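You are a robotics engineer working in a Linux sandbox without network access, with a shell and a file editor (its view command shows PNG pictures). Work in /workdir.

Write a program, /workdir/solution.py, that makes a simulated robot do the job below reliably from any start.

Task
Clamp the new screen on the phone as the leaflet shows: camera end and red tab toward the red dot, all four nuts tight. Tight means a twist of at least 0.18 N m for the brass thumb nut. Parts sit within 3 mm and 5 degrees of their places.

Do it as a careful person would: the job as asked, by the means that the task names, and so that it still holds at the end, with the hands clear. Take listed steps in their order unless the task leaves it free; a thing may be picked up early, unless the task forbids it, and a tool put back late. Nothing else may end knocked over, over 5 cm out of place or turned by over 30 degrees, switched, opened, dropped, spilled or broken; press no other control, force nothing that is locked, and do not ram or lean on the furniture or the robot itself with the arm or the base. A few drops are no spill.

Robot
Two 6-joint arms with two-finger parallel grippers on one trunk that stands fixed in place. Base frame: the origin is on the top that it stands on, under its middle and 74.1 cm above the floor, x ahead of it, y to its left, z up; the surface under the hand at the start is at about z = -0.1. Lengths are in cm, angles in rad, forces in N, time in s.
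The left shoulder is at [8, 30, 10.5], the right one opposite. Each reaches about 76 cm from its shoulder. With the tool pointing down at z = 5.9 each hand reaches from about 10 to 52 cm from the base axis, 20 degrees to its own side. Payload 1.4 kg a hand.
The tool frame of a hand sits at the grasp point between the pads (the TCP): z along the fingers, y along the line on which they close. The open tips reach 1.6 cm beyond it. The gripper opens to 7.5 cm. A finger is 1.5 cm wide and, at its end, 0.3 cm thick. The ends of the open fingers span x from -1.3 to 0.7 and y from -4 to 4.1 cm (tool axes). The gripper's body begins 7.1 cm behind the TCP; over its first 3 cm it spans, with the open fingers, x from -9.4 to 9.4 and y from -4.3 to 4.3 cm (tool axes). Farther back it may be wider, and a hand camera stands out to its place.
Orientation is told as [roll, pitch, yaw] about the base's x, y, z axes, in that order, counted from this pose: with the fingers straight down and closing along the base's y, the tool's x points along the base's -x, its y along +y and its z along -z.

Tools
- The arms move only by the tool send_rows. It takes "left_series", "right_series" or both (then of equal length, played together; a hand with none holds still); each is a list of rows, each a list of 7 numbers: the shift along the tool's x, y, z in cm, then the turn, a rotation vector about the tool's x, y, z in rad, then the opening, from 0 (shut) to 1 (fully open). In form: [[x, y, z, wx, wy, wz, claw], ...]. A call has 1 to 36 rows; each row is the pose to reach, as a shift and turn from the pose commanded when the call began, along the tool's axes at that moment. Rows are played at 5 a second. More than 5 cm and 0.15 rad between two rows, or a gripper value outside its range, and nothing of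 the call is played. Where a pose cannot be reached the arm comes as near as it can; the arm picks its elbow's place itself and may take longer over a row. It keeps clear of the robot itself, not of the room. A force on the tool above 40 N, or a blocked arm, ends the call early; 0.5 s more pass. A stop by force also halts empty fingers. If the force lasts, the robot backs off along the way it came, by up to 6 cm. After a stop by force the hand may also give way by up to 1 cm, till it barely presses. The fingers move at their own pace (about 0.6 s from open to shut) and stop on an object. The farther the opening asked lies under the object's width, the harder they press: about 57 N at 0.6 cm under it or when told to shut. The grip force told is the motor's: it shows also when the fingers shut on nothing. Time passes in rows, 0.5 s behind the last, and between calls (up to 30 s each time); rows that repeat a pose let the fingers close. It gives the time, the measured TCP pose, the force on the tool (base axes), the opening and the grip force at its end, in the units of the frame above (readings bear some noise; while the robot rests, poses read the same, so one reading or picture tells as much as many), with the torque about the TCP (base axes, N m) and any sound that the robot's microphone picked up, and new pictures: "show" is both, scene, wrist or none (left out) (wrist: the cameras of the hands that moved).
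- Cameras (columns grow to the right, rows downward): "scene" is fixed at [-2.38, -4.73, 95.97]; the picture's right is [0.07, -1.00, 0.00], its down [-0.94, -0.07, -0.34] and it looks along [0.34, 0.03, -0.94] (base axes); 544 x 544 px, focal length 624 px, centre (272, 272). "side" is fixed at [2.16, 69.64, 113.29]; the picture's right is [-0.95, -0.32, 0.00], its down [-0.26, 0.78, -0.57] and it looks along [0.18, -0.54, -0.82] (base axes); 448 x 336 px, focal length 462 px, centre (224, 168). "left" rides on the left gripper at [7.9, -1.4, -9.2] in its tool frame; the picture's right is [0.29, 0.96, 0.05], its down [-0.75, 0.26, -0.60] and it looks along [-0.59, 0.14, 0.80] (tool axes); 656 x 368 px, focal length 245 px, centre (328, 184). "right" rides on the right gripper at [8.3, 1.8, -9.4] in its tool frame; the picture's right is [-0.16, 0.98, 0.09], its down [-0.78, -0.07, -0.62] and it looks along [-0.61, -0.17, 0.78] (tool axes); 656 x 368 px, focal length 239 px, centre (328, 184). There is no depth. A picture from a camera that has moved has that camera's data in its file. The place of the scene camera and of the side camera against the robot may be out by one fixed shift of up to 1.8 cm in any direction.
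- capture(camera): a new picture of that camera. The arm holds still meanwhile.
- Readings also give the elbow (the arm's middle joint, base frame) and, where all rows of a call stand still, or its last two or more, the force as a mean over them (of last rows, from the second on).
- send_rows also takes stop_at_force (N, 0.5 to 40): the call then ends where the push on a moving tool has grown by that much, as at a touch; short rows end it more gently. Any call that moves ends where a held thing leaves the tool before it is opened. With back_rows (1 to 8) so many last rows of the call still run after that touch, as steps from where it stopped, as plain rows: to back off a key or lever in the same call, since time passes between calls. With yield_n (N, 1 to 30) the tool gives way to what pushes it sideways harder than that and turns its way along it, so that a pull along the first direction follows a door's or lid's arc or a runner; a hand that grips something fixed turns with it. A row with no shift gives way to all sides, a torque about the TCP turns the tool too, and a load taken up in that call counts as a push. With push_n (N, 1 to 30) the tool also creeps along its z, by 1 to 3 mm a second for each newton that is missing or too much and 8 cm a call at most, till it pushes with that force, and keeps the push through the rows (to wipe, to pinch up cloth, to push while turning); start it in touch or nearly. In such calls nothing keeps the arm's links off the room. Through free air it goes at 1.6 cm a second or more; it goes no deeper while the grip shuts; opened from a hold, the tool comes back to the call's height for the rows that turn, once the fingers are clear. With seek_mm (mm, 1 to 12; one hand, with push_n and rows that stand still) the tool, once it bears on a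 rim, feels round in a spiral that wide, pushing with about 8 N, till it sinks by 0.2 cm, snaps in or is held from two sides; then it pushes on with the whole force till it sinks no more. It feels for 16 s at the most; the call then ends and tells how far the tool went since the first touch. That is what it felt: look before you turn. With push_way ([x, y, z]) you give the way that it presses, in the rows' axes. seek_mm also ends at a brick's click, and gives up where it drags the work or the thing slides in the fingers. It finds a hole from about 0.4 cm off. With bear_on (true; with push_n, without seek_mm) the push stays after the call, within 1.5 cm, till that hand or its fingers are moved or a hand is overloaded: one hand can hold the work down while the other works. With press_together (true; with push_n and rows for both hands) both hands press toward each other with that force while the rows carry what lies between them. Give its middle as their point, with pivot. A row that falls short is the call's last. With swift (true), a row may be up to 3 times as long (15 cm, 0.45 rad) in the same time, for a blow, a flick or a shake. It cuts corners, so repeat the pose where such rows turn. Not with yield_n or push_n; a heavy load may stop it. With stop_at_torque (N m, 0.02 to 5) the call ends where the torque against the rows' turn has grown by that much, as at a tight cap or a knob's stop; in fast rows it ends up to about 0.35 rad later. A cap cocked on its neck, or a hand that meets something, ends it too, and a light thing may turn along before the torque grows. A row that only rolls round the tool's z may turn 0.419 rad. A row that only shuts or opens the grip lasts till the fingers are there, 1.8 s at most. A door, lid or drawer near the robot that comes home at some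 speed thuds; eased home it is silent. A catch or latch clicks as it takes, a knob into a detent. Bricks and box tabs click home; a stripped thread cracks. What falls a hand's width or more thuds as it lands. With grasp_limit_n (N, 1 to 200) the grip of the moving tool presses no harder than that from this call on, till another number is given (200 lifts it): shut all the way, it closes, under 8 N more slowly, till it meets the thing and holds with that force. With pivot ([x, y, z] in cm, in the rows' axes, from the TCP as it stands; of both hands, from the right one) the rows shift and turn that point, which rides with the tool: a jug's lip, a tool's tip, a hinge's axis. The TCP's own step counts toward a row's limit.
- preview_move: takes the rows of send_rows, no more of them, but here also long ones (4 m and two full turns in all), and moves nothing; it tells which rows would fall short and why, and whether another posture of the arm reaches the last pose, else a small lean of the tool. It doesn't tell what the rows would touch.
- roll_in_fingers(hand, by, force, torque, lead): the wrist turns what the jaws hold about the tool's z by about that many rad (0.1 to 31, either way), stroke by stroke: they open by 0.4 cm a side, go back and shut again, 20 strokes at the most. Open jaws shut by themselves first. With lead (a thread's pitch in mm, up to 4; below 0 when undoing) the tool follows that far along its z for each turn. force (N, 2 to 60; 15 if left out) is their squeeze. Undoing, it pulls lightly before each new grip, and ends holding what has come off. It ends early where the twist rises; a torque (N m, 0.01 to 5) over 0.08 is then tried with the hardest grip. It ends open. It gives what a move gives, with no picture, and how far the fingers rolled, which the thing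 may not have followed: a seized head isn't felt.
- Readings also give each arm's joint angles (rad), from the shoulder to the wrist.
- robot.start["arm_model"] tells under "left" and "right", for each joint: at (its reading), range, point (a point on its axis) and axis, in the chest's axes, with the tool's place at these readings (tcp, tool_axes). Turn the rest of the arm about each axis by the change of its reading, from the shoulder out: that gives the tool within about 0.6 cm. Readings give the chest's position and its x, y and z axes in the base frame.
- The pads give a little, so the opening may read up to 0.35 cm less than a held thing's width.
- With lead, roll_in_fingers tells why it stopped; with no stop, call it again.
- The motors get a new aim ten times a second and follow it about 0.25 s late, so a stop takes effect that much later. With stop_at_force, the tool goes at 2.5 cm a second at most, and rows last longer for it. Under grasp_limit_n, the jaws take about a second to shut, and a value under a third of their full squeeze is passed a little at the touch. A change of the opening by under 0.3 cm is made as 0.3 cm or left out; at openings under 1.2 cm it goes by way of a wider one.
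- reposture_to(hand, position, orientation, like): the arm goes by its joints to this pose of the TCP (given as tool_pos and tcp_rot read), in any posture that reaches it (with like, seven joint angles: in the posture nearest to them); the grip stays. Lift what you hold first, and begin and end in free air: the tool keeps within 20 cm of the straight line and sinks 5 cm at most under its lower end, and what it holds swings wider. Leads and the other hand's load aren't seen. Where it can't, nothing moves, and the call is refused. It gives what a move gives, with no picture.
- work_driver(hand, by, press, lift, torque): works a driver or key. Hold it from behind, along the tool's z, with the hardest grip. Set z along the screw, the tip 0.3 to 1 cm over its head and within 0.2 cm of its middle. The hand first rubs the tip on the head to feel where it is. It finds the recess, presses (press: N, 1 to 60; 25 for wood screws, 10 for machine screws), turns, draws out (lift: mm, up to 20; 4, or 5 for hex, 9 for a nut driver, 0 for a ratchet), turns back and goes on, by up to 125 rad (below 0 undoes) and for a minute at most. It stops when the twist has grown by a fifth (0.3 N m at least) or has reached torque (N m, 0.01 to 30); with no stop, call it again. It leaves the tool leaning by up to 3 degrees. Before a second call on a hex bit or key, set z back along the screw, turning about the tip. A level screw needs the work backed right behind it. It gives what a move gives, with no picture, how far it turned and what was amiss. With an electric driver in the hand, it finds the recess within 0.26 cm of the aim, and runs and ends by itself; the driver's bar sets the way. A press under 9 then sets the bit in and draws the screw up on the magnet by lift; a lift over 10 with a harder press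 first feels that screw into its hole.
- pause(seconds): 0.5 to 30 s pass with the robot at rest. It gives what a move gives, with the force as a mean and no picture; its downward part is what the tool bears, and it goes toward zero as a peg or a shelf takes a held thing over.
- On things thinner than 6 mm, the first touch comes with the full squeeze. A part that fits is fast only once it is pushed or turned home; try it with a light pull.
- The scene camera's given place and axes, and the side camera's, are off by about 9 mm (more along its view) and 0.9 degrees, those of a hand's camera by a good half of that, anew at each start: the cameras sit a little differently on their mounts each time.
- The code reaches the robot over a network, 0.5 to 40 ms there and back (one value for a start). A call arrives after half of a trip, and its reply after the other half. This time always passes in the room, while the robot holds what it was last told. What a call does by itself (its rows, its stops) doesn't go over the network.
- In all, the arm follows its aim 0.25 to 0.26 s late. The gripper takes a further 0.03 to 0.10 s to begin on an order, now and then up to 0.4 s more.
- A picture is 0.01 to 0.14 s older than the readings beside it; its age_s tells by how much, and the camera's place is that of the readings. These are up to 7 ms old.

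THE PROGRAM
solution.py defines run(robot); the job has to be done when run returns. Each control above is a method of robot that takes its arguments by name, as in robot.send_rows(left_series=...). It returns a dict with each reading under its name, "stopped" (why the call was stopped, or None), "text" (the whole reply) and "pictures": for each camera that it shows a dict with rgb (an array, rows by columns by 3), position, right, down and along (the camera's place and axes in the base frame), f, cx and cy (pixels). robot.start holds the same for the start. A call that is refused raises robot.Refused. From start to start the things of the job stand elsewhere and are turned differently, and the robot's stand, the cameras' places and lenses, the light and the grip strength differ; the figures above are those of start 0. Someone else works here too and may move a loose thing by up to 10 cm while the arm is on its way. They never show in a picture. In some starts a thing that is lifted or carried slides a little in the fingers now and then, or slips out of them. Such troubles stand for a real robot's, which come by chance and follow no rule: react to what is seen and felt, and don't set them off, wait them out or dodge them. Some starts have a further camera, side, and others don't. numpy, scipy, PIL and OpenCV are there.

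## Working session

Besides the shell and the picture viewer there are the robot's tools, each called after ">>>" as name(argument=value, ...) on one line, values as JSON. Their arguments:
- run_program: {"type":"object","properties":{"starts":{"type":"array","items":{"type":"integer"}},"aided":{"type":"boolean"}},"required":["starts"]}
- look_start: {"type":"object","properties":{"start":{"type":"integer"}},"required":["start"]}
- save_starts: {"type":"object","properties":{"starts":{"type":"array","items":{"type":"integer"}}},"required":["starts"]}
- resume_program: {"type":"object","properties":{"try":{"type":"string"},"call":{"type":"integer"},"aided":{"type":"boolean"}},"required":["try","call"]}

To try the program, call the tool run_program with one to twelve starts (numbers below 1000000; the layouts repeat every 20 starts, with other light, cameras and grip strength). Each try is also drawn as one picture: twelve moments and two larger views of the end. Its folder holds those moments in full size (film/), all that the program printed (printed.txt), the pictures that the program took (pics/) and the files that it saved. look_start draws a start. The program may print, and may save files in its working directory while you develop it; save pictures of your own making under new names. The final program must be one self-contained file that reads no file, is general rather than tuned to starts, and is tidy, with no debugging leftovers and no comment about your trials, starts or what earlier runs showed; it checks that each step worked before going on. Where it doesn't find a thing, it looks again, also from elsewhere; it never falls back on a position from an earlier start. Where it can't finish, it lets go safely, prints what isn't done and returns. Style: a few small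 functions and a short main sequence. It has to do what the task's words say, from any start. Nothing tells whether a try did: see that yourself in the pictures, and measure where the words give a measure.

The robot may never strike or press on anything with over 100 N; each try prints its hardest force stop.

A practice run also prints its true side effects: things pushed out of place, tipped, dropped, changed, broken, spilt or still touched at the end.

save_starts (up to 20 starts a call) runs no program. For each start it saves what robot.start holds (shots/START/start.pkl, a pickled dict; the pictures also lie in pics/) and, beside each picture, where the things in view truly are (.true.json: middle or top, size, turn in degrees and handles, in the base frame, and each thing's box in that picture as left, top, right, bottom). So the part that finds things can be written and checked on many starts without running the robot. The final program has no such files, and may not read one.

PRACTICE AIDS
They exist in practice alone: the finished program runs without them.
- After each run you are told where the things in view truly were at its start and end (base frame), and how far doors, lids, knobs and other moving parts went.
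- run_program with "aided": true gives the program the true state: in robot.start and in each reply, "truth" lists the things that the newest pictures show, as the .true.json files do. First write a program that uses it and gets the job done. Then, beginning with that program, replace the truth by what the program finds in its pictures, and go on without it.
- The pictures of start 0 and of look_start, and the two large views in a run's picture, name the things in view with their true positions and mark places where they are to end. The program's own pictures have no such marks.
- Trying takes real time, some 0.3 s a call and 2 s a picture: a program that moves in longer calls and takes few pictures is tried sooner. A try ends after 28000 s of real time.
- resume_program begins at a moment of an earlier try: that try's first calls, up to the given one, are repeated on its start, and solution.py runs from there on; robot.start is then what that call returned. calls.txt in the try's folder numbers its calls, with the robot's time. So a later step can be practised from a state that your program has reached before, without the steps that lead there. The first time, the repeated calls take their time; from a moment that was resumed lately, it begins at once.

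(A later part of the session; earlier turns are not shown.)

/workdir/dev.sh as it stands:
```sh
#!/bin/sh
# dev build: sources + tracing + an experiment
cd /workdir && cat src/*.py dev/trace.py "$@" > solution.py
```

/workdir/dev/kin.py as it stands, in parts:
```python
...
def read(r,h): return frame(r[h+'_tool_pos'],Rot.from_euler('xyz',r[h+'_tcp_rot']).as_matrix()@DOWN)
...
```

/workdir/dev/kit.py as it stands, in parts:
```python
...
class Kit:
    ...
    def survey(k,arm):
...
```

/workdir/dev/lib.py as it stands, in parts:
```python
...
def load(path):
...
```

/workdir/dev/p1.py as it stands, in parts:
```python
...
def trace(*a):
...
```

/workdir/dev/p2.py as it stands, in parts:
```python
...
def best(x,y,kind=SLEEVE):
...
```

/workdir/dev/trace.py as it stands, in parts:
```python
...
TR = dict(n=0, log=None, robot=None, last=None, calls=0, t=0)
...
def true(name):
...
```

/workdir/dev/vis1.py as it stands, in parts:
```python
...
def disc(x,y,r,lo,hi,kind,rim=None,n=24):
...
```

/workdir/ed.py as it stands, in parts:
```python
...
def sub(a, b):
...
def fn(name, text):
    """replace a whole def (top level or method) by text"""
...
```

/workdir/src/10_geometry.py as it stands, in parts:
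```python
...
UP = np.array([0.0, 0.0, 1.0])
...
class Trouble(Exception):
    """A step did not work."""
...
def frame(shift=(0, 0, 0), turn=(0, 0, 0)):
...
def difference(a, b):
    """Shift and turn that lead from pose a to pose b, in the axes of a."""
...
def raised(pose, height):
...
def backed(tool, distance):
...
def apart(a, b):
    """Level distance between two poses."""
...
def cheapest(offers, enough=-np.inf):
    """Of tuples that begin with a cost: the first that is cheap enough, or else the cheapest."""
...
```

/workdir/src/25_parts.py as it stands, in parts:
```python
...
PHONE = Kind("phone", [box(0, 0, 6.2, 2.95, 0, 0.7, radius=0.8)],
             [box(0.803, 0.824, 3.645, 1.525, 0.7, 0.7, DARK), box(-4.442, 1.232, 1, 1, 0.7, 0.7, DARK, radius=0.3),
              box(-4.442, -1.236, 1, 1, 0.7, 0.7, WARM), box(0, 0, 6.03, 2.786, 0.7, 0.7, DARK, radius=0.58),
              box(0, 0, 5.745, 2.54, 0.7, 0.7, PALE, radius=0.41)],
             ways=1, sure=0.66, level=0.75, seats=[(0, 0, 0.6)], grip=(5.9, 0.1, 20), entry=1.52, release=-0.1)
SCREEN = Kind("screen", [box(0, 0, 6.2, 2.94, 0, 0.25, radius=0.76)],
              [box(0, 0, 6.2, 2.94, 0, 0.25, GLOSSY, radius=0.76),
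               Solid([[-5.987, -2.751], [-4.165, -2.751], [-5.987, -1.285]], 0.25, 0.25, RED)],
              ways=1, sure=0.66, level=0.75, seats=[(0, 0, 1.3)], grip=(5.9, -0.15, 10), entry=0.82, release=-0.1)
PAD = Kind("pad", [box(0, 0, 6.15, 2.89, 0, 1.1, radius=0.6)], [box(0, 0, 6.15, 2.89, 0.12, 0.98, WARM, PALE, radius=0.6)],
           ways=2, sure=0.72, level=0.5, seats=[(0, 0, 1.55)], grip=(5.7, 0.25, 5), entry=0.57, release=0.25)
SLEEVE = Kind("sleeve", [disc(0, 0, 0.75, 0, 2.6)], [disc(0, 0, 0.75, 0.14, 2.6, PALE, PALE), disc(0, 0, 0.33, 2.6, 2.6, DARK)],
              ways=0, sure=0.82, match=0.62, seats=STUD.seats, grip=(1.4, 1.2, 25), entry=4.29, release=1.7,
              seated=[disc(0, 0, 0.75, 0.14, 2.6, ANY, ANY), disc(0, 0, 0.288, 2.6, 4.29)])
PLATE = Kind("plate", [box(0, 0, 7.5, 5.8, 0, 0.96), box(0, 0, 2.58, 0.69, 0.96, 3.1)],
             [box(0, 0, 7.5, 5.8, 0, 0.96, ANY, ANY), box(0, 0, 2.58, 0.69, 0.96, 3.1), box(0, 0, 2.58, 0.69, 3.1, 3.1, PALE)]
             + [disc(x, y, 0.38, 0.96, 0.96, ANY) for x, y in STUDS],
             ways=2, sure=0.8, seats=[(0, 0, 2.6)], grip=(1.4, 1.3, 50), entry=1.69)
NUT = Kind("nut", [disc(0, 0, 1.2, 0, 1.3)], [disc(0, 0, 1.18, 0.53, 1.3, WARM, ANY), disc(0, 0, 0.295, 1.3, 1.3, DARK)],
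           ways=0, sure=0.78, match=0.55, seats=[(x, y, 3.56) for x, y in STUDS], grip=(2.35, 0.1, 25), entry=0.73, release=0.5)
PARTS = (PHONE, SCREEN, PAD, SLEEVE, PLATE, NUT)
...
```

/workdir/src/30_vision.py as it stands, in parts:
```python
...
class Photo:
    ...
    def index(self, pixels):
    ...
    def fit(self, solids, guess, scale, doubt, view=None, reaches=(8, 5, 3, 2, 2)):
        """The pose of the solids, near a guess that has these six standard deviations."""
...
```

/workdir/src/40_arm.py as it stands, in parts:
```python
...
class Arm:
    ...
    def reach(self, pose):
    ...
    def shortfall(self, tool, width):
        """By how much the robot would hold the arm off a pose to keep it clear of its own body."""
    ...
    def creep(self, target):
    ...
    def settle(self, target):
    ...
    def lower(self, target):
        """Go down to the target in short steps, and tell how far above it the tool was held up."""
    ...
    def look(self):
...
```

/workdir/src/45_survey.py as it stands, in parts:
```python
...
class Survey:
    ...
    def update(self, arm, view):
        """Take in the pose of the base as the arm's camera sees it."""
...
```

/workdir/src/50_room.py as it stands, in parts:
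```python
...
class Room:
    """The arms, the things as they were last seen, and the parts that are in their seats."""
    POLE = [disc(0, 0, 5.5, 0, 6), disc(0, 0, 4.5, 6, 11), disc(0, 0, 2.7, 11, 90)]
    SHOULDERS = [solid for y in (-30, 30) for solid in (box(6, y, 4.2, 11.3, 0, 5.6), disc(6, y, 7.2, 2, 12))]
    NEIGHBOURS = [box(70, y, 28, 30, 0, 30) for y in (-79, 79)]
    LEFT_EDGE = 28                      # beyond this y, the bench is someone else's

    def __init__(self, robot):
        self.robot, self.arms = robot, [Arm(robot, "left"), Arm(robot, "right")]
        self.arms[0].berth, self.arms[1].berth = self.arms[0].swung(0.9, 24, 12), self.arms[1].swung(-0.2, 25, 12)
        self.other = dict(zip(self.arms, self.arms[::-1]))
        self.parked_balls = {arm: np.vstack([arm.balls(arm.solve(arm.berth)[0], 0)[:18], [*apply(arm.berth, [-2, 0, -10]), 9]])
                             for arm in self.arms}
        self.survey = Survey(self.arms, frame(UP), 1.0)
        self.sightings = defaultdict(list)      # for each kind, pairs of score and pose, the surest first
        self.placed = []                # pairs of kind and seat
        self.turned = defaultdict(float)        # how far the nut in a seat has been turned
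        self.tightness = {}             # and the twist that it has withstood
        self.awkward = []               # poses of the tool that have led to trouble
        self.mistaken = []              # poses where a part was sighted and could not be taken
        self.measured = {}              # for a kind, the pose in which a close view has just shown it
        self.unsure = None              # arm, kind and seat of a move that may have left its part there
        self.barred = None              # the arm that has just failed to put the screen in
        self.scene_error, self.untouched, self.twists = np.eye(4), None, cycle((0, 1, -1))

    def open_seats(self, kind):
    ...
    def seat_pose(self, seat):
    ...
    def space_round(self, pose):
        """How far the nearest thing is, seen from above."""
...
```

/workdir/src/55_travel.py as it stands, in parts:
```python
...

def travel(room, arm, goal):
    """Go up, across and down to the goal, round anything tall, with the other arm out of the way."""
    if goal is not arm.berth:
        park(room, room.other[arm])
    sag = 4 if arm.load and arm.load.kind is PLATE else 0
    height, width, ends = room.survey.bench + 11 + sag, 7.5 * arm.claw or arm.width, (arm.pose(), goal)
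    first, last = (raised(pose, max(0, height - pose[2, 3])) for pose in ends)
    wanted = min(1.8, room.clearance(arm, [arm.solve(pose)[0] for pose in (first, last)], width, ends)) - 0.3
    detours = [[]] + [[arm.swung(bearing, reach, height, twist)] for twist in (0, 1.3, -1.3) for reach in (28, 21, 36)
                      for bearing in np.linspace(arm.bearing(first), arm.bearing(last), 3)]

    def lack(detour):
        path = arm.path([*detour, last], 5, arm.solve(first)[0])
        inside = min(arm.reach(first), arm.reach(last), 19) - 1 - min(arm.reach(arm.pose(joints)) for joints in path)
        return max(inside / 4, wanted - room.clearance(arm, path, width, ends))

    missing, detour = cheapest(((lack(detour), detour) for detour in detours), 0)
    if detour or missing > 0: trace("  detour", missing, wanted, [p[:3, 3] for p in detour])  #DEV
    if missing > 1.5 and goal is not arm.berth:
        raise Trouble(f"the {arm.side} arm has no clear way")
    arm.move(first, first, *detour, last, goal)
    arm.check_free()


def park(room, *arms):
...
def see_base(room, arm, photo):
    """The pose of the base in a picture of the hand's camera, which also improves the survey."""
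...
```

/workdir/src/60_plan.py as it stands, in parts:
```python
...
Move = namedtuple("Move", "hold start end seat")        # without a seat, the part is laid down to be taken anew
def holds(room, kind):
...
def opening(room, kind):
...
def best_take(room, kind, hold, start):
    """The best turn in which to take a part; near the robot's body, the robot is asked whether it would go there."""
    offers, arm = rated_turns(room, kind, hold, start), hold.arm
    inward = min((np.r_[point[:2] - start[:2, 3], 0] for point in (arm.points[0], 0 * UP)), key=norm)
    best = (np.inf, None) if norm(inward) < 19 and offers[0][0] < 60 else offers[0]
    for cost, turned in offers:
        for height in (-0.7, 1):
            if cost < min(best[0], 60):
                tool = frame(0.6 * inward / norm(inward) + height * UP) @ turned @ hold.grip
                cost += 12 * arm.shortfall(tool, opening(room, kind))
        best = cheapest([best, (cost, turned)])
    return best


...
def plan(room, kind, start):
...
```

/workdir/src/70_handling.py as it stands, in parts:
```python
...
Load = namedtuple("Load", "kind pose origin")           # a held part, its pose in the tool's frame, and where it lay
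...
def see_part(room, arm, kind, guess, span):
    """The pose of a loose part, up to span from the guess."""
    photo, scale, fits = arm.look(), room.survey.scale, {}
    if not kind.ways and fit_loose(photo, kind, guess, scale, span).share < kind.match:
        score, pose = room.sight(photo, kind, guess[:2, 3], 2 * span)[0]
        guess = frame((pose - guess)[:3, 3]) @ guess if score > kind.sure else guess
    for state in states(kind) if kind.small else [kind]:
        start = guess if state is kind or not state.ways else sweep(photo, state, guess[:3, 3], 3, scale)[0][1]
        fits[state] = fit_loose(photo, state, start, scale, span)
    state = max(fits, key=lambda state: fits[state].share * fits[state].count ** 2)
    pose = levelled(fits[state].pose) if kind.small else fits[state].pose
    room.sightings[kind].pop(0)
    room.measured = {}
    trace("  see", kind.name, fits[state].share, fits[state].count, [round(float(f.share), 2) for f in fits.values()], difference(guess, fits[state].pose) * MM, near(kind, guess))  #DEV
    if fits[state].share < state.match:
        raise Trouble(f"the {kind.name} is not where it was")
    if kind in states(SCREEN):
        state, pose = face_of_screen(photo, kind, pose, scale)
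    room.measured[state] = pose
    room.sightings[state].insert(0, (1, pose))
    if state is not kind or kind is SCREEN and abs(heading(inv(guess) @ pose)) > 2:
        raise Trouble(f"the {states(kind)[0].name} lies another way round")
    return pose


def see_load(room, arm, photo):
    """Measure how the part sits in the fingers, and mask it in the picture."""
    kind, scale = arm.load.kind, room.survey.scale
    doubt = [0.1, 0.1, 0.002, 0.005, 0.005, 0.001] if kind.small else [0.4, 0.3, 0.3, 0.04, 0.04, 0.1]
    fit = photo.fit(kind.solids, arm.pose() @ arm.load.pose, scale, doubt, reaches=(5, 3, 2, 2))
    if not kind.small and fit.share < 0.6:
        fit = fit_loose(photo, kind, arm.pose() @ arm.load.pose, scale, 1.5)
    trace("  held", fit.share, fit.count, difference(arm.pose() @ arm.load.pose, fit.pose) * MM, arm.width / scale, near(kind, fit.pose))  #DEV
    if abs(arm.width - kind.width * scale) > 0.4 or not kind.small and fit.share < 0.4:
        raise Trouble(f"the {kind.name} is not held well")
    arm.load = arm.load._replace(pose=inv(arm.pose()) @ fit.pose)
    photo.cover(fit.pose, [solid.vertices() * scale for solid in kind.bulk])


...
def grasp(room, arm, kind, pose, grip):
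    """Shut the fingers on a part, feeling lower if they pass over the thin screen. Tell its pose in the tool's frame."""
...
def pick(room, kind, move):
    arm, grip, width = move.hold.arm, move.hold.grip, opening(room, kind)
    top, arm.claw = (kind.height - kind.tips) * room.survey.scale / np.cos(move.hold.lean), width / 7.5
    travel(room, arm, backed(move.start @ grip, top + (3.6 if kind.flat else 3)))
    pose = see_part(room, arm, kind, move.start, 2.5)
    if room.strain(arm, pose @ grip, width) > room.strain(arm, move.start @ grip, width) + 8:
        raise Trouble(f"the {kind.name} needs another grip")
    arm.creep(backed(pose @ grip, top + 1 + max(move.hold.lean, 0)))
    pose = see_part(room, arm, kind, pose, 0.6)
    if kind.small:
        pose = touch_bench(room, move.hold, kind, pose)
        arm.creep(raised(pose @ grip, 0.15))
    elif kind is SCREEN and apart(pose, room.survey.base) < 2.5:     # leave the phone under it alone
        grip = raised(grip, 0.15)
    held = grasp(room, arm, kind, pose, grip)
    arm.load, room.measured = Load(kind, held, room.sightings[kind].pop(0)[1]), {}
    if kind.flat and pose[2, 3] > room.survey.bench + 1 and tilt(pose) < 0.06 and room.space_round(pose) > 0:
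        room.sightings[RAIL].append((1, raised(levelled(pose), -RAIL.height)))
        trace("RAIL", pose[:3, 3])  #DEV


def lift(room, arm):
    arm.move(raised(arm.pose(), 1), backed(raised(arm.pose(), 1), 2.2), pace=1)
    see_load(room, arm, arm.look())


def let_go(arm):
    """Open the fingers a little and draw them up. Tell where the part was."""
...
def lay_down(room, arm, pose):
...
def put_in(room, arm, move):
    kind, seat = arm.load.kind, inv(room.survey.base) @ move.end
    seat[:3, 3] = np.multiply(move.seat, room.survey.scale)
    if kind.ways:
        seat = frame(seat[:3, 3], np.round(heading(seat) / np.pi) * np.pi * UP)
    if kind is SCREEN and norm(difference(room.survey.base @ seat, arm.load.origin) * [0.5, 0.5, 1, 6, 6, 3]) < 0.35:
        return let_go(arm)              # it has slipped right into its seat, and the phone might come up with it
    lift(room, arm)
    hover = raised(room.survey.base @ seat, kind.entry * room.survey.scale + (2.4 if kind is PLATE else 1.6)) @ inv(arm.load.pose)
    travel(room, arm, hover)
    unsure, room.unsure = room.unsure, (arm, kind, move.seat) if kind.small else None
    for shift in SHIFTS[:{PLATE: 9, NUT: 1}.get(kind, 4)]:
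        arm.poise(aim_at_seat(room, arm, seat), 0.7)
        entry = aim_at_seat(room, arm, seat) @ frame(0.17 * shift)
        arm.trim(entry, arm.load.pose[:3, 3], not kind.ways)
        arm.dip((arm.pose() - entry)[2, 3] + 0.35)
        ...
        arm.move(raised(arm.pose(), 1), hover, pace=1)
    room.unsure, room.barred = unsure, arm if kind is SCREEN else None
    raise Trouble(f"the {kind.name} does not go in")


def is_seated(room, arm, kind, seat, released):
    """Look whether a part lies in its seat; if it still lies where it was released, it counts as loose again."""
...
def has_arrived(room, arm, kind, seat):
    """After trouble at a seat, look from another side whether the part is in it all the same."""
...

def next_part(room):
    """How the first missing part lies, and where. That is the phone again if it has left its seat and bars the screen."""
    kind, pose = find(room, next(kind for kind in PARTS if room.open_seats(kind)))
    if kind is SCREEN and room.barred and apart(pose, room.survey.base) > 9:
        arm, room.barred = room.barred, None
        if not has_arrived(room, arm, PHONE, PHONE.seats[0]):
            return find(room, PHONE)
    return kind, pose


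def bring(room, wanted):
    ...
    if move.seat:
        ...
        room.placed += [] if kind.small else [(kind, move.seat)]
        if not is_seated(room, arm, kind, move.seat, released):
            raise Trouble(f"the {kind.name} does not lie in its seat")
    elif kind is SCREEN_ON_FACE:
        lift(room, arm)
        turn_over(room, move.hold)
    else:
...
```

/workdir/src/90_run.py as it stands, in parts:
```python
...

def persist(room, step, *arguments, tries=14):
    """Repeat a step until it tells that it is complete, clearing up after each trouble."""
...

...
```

View /workdir/v/m.png

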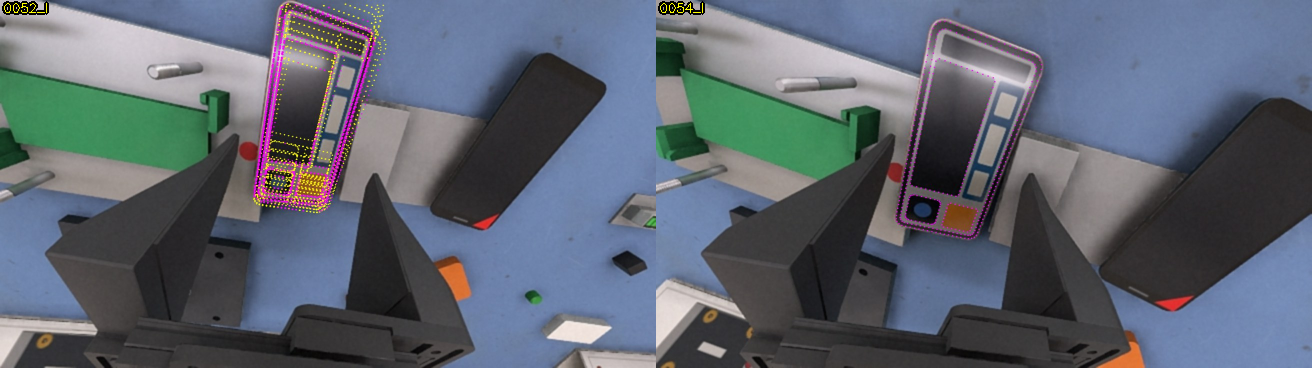

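```bash
cd /workdir && for r in 039_start87 047_start67 039_start92 048_start124 048_start121; do echo $r; grep -A60 'PLAN pad' runs/$r/trace.txt | grep -E 'see pad|held|SEATED' | cut -c1-130 | head -6; done; sed -n 1,50p src/20_shapes.py; grep -n "def fit" -A32 src/30_vision.py
```

```text
039_start87
[76 106s]   see pad 0.978 152 [0.98] [  8.62   6.98  -7.72  11.57  -6.17 -22.32] [([48.2, 26.5, -0.1], -101.0, 0)]
[78 108s]   see pad 0.985 153 [0.98] [ 1.2   0.27 -1.    5.07 -0.13  2.79] [([48.2, 26.5, -0.1], -101.0, 0)]
[82 113s]   held 0.791 107 [-0.47 -0.12  8.28 -3.38 -1.04 -1.81] 5.351 [([47.8, 26.2, 2.5], -101.0, 1)]
[84 118s]   held 0.662 85 [ 0.11 -0.06  0.01  2.5  -0.53 -1.69] 5.351 [([29.4, -9.7, 4.3], 162.0, 1)]
[87 120s]   held 0.808 105 [ 0.07  0.06 -0.12  0.41 -2.92  1.83] 5.351 [([29.5, -9.9, 3.4], 162.0, 1)]
[103 136s] SEATED pad 0.9 142 [-1.24  1.96  0.78] 0.01 [([29.6, -10.0, 3.0], 162.0, 0)]
047_start67
[233 219s]   see pad 0.984 154 [0.98] [ 12.58  13.17  -8.25  11.98 -11.36   1.32] [([48.2, 26.5, -0.1], -101.0, 0)]
[235 222s]   see pad 0.985 153 [0.98] [-1.79 -0.05 -0.65  3.47 -0.27 -2.57] [([48.2, 26.5, -0.1], -101.0, 0)]
[239 226s]   held 0.876 118 [-0.63 -0.07  4.54  0.56  0.13 -1.49] 5.653 [([47.7, 26.2, 2.3], -101.0, 2)]
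[241 231s]   held 0.873 112 [ 0.15 -0.   -0.01  0.82 -1.26 -0.65] 5.653 [([29.3, -9.7, 5.1], 163.0, 0)]
[244 234s]   held 0.836 110 [-0.03 -0.02  0.06 -2.36  0.1  -0.3 ] 5.653 [([29.4, -9.9, 3.3], 161.0, 0)]
[258 247s] SEATED pad 0.83 143 [-2.2   2.33  0.94] 0.016 [([29.6, -10.0, 3.0], 162.0, 0)]
039_start92
[123 186s]   see pad 0.984 153 [0.98] [  6.38   4.31 -10.06   9.72  -9.58  -3.7 ] [([45.2, 26.5, 0.2], -110.0, 0)]
[125 189s]   see pad 0.985 153 [0.98] [ 0.99  0.6  -0.5   7.91 -1.55  3.27] [([45.2, 26.5, 0.2], -110.0, 0)]
[131 196s]   held 0.817 106 [-0.48 -0.01  5.97  2.44  2.55 -8.86] 5.497 [([44.6, 26.6, 3.0], -111.0, 1)]
[133 202s]   held 0.832 103 [ 0.24  0.03 -0.02  4.03 -1.84  1.04] 5.497 [([22.0, -10.4, 4.7], 106.0, 0)]
[136 205s]   held 0.807 100 [-0.03 -0.   -0.04  0.15 -0.61  0.15] 5.498 [([22.0, -10.4, 3.8], 105.0, 1)]
[149 217s] SEATED pad 0.965 151 [ 1.2  -0.62  0.47] 0.005 [([22.1, -10.4, 3.2], 105.0, 0)]
048_start124
[201 284s]   see pad 0.979 132 [0.98] [  2.39   1.45  -4.06   0.93   3.79 -47.43] [([36.6, 28.0, -0.3], -92.0, 0)]
[203 287s]   see pad 0.983 146 [0.98] [-0.05 -0.78 -0.28 -4.06  2.63 -0.14] [([36.6, 28.0, -0.3], -92.0, 0)]
[208 292s]   held 0.877 107 [-0.13 -0.    5.74  0.03  0.4   1.71] 5.588 [([36.3, 28.0, 2.7], -92.0, 1)]
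[210 297s]   held 0.87 108 [ 0.05 -0.04  0.05  0.27 -0.49 -1.32] 5.588 [([19.0, 11.9, 4.2], -26.0, 0)]
[212 298s]   held 0.866 107 [-0.01  0.05  0.   -0.98  0.52  0.5 ] 5.588 [([19.2, 11.5, 3.3], -25.0, 2)]
[219 305s] SEATED pad 0.949 134 [1.17 0.44 0.96] 0.006 [([18.7, 11.7, 2.4], -26.0, 0)]
048_start121
[466 371s]   see pad 0.959 137 [0.96] [   2.02    4.59   -3.22    3.87    8.56 -108.32] [([43.4, 33.6, -0.1], -95.0, 0)]
[468 373s]   see pad 0.966 107 [0.97] [ 0.33  0.57 -0.06 -0.87  2.24 -0.22] [([43.4, 33.6, -0.1], -95.0, 0)]
[472 378s]   held 0.973 92 [ 0.22 -0.11 -0.66  2.06  2.59  3.79] 5.829 [([43.0, 33.6, 2.4], -95.0, 1)]
[474 382s]   held 0.918 89 [ 0.01 -0.   -0.02  1.42  3.44 -0.84] 5.829 [([31.4, 12.3, 5.1], -78.0, 0)]
[477 385s]   held 0.915 89 [-0.01 -0.01  0.03  0.82  0.5  -0.31] 5.829 [([31.5, 12.1, 4.1], -77.0, 2)]
[482 390s] SEATED pad 0.957 100 [-0.37 -0.72  0.76] 0.005 [([31.3, 12.2, 3.0], -78.0, 0)]
# ---------------------------------------------------------------- shapes

GREEN, RED, WARM, PALE, SHADED, DARK, GLOSSY, ANY = range(8)    # how a face differs from its surroundings
LENIENCE = np.array([0, 0, 0, 0, 0.7, 0.7, 0.7, 1])             # what an edge counts for without that difference
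GLARE = np.array([0, 0, 0, 0, 0.6, 0, 0.6, 1])                  # and with the opposite one


class Solid:
    """An upright convex prism. Its outline shows as `tone`, the rim of its top as `rim`."""

    def __init__(self, ring, low, high, tone=None, rim=None):
        self.ring, self.low, self.high, self.tone, self.rim = np.array(ring, float), low, high, tone, rim
        sides = np.roll(self.ring, -1, 0) - self.ring
        lengths = norm(sides, axis=1)
        self.along = np.c_[sides / lengths[:, None], 0 * lengths]
        self.out = np.cross(self.along, UP)
        self.planes = np.vstack([self.out, UP, -UP])
        self.offsets = np.r_[(self.out[:, :2] * self.ring).sum(1), high, -low]
        counts = (lengths / 0.3).astype(int) + 1
        self.side = np.repeat(np.arange(len(counts)), counts)
        share = np.concatenate([(np.arange(n) + 0.5) / n for n in counts])
        self.marks = np.c_[self.ring[self.side] + share[:, None] * sides[self.side], 0 * share]

    def shifted(self, by):
        return Solid(self.ring + by[:2], self.low + by[2], self.high + by[2], self.tone, self.rim)

    def vertices(self):
        return np.array([[x, y, z] for x, y in self.ring for z in (self.low, self.high)])

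    def edges(self, eye):
        """Rows of point, direction, inward direction and tone for the edges that face the eye."""
        if self.tone is None:
            return np.zeros((0, 10))
        facing = (((eye[:2] - self.ring) * self.out[:, :2]).sum(1) > 0) & (self.high > self.low)
        near, along, out = facing[self.side], self.along[self.side], self.out[self.side]
        one = np.ones(len(near))
        rows = [np.c_[self.marks + self.high * UP, along, -out, self.tone * one][~near],
                np.c_[self.marks + self.low * UP, along, np.outer(one, UP), self.tone * one][near]]
        if self.rim is not None:
            rows.append(np.c_[self.marks + self.high * UP, along, -out, self.rim * one][near])
        for corner in self.ring[facing != np.roll(facing, 1)]:
            rows += [[[*corner, z, *UP, *(self.ring.mean(0) - corner), 0, self.tone]]
                     for z in np.arange(self.low + 0.15, self.high - 0.1, 0.2)]
        return np.vstack(rows)

    def probes(self):
        """Rows of point, outward step and tone round the top."""
        girth = np.ptp(self.ring, axis=0).min()
        some = np.linspace(0, len(self.marks), 4 + int(min(20, 6 * girth)), endpoint=False).astype(int)
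        return np.c_[self.marks[some] + self.high * UP, self.out[self.side[some]] * (0.18 + 0.04 * girth), 0 * some + self.tone]
99:    def fit(self, solids, guess, scale, doubt, view=None, reaches=(8, 5, 3, 2, 2)):
100-        """The pose of the solids, near a guess that has these six standard deviations."""
101-        start = scaled(inv(self.pose) @ guess, 1 / scale)
102-        view = start if view is None else view
103-        firmness = 1 / np.square(doubt)
104-        for reach in reaches:
105-            outline = self.outline(solids, view)
106-            seen = (self.covered[self.index(outline[1])] == 0) & (apply(view, outline[0])[:, 2] > 2)
107-            if seen.sum() < 10:
108-                return Fit(guess, 0.0, 0)
109-            points, at, normal, tone = (values[seen] for values in outline)
110-            off, clear = self.nearest_edges(at, normal, tone, reach)
111-            rays = apply(view, points)
112-            pull = (np.c_[normal, -(normal * rays[:, :2]).sum(1) / rays[:, 2]] * self.focal / rays[:, 2:]) @ view[:3, :3]
113-            rates, step, moved = np.c_[pull, np.cross(points, pull)], np.zeros(6), difference(start, view)
114-            for width in (1, 0.6, 0.35, 0.25, 0.25):
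115-                weighted = rates.T * clear / (1 + ((off - rates @ step) / (width * reach)) ** 2) ** 2 / (0.4 * reach) ** 2
116-                step = np.linalg.solve(weighted @ rates + np.diag(firmness), weighted @ off - firmness * moved)
117-            view = view @ frame(step[:3], step[3:])
118-        met = (clear > 0) & (abs(off - rates @ step) < 1)
119-        trace_fit(self, at + (rates @ step)[:, None] * normal, met)  #DEV
120-        shares = np.linalg.eigvals(np.linalg.solve(normal.T @ normal + np.eye(2), normal[met].T @ normal[met]))
121-        return Fit(self.pose @ scaled(view, scale), shares.real.min(), met.sum())
122-
123-
```

```bash
cd /workdir && cat > dev/t21.py <<'EOF'
exec(open('/workdir/dev/lib.py').read())
ims=[]
for n in ('039_start87/dbg/0082_l','039_start92/dbg/0131_l','048_start124/dbg/0208_l','048_start121/dbg/0472_l'):
    im=cv2.imread(f'/workdir/runs/{n}.jpg');ims.append(im[20:520,330:980])
cv2.imwrite('/workdir/v/m.png',np.vstack([np.hstack(ims[:2]),np.hstack(ims[2:])]))
EOF
python3 dev/t21.py
```

```text
(no output)
```

View /workdir/v/m.png

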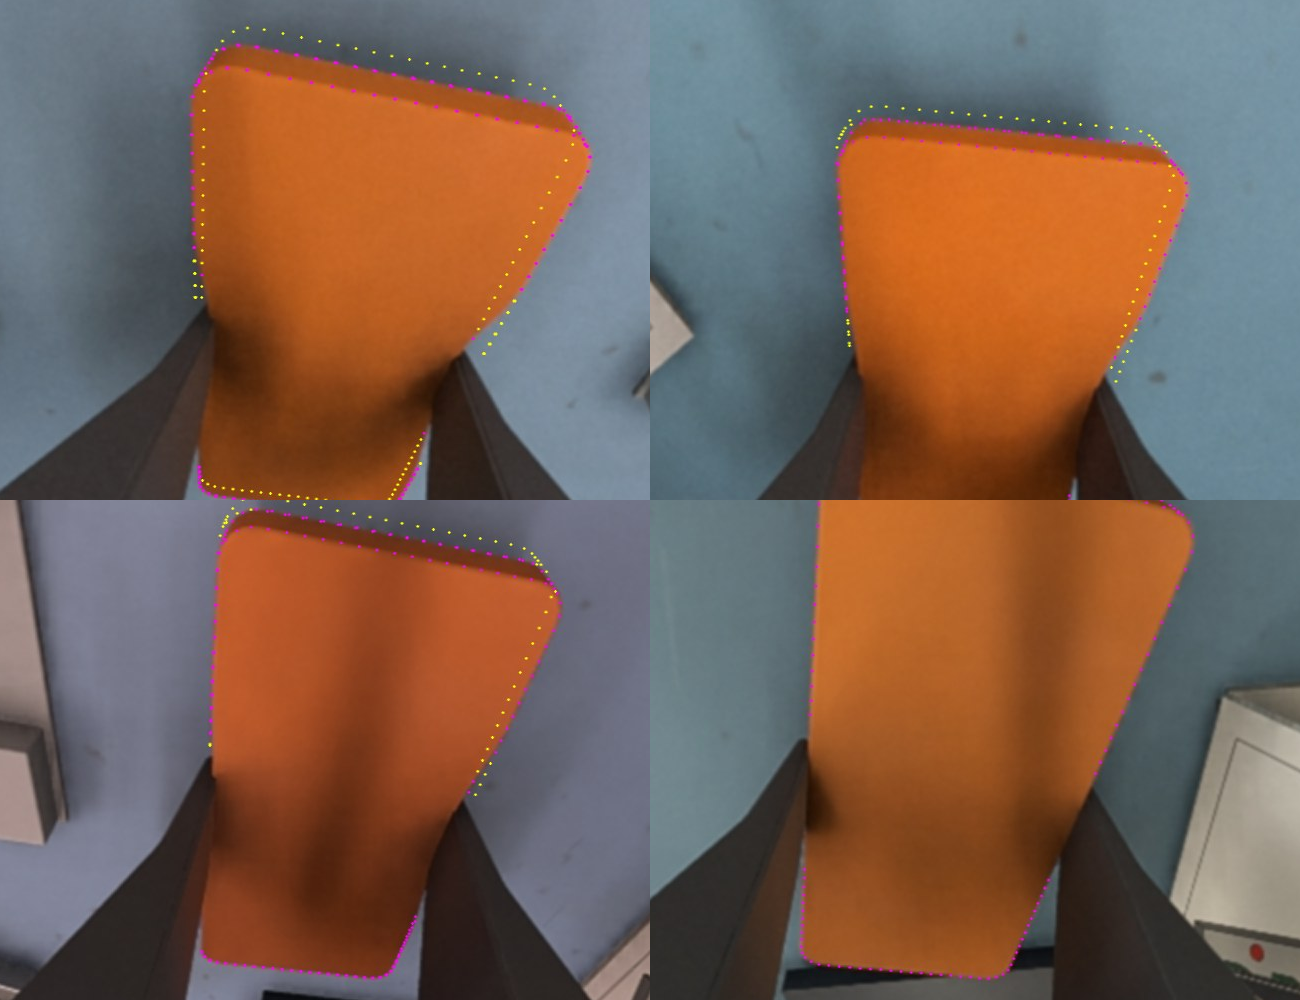

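```bash
cd /workdir && cat > /tmp/e.py <<'EOF'
from ed import *
sub("disc(6, y, 7.2, 2, 12)", "disc(6, y, 6, 2, 12)")
sub("""        self.barred = None              # the arm that has just failed to put the screen in
""", """        self.barred = None              # the arm that has just failed to put a part in
        self.misfits = 0                # how often in a row a part has come to lie off its seat
""")
sub('''def travel(room, arm, goal):''', '''def above(arm, tool, height):
    """A pose raised to at least this height, and out from under the upper arm."""
    outward = (tool[:2, 3] - arm.points[0, :2]) * max(0, 15 / arm.reach(tool) - 1)
    return frame([*outward, max(0, height - tool[2, 3])]) @ tool


def travel(room, arm, goal):''')
sub("first, last = (raised(pose, max(0, height - pose[2, 3])) for pose in ends)", "first, last = (above(arm, pose, height) for pose in ends)")
sub("""        for height in (-0.7, 1):
            if cost < min(best[0], 60):
                tool = frame(0.6 * inward / norm(inward) + height * UP) @ turned @ hold.grip
                cost += 12 * arm.shortfall(tool, opening(room, kind))
""", """        tool = frame(0.6 * inward / norm(inward)) @ turned @ hold.grip
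        for passed in (raised(tool, -0.7), raised(tool, 1), backed(tool, 5)):
            if cost < min(best[0], 60):
                cost += 12 * arm.shortfall(passed, opening(room, kind))
""")
sub("""    arm.load = arm.load._replace(pose=inv(arm.pose()) @ fit.pose)
""", """    held = inv(arm.pose()) @ fit.pose
    if kind is PAD:                     # squeezed, it looks higher than it is
        held = held @ frame(min(0, difference(held, arm.load.pose)[2]) * UP)
    arm.load = arm.load._replace(pose=held)
""")
sub("""    elif kind is SCREEN and apart(pose, room.survey.base) < 2.5:     # leave the phone under it alone
        grip = raised(grip, 0.15)
""", """    elif kind in (SCREEN, PAD) and apart(pose, room.survey.base) < 2.5:     # leave the part under it alone
        pose, grip = raised(pose, max(0, (room.seat_pose(kind.seats[0]) - pose)[2, 3])), raised(grip, 0.1 + kind.height / 4)
""")
sub("""    lift(room, arm)
    hover =""", """    lift(room, arm)
    if kind.flat and room.misfits > 1:
        room.misfits, room.barred = 0, arm
        raise Trouble(f"something keeps the {kind.name} off its seat")
    hover =""")
sub("room.unsure, room.barred = unsure, arm if kind is SCREEN else None", "room.unsure, room.barred = unsure, arm")
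fn("next_part", '''def next_part(room):
    """How the first missing part lies, and where. That is the one before it if this has left its seat and bars the way."""
    kind, pose = find(room, next(kind for kind in PARTS if room.open_seats(kind)))
    if kind in (SCREEN, PAD) and room.barred and apart(pose, room.survey.base) > 9:
        arm, room.barred, under = room.barred, None, PARTS[PARTS.index(kind) - 1]
        if not has_arrived(room, arm, under, under.seats[0]):
            return find(room, under)
    return kind, pose
''')
sub("""        if not is_seated(room, arm, kind, move.seat, released):
            raise Trouble(f"the {kind.name} does not lie in its seat")
""", """        if not is_seated(room, arm, kind, move.seat, released):
            room.misfits += 1
            raise Trouble(f"the {kind.name} does not lie in its seat")
        room.misfits, room.barred = 0, None
""")
sub("""    room.measured[state] = pose
""", """    if kind.flat and fits[kind].share > 0.9:
        room.mistaken = []
    room.measured[state] = pose
""")
sub("tries=14", "tries=24")
EOF
PYTHONPATH=. python3 /tmp/e.py && cat > dev/close.py <<'EOF'
# lays small parts right beside the shoulder, then fetches them; also sets phone+screen up on the guides before the pad
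TR.update(skip=True, cap=1300)
_bring = bring
TR['spots'] = [(12.3, -30), (12.4, -27), (12.6, -33), (13.8, -30.5), (12.2, -24.5), (12.8, -29)]
def plant(room, kind):
    rng = np.random.default_rng(int(TR['t'] * 10)); arm = room.arms[1]
    spot = frame([*TR['spots'][rng.integers(6)], room.survey.bench])
    state, pose = find(room, kind)
    if state is not kind or room.space_round(spot) < 0 or min(apart(spot, p) for k in (SLEEVE, NUT) for _, p in room.sightings[k]) < 5: return trace('NOPLANT')
    offers = []
    for hold in holds(room, kind):
        if hold.arm is arm and hold.lean < -0.3:
            a, b = best_take(room, kind, hold, pose), best_take(room, kind, hold, spot)
            offers.append((a[0] + b[0], Move(hold, a[1], b[1], None), a[0]))
    cost, move, *first = cheapest(offers)
    if cost > 80 or first[0] > 15: return trace('NOPLANT', cost, first)
    pick(room, kind, move); lift(room, arm); lay_down(room, arm, move.end); room.sightings[kind].pop(0); park(room, arm)
    room.sightings[kind].insert(0, (1, spot)); TR['first'] = spot
    trace('PLANTED', kind.name, spot[:2, 3], cost)
_find = find
def find(room, kind):
    if TR.get('first') is not None and kind.small:
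        spot = TR.pop('first'); return kind, spot
    return _find(room, kind)
def bring(room, kind):
    n = len(room.open_seats(kind))
    if kind is PLATE and not TR.get('nuts') or kind is NUT and (n < 4 or not TR.get('nuts')): return True
    if kind.small and n > 2 and (kind.name, n) not in TR:
        TR[kind.name, n] = 1; plant(room, kind)
    done = _bring(room, kind)
    if done and kind is SCREEN and 'up' not in TR:
        TR['up'] = 1; rng = np.random.default_rng(int(TR['t'] * 10)); placed = list(room.placed); TR['nuts'] = 1
        room.placed = []; pose = room.seat_pose(PHONE.seats[0]); room.sightings[PHONE] = [(1, pose)]
        move = plan(room, PHONE, pose); arm = move.hold.arm; arm.claw = 1
        travel(room, arm, backed(pose @ move.hold.grip, 4)); pose = see_base(room, arm, arm.look()) @ inv(room.survey.base) @ pose
        arm.creep(backed(pose @ move.hold.grip, 2)); held = grasp(room, arm, PHONE, pose, move.hold.grip); room.sightings[PHONE] = []
        arm.load = Load(PHONE, held, pose); arm.move(raised(arm.pose(), 3), pace=1)
        off = [frame([2, 0, 0], .05 * UP), frame([-1.2, 0, 0]), frame([0.6, 0, 0]), frame([0, 0.6, 0]), frame([0, 0, 0], .12 * UP), frame([-0.6, 0.4, 0])][rng.integers(6)]
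        tool = raised(pose @ off, 1.55) @ inv(arm.load.pose)
        arm.settle(raised(tool, 1)); arm.lower(raised(tool, -0.3)); let_go(arm); arm.look()
        trace('MISPLACED', difference(np.eye(4), off), true('phone'), true('screen'), true('base'))
        room.placed = placed
    return done
EOF
./dev.sh dev/close.py
```

```text
(no output)
```

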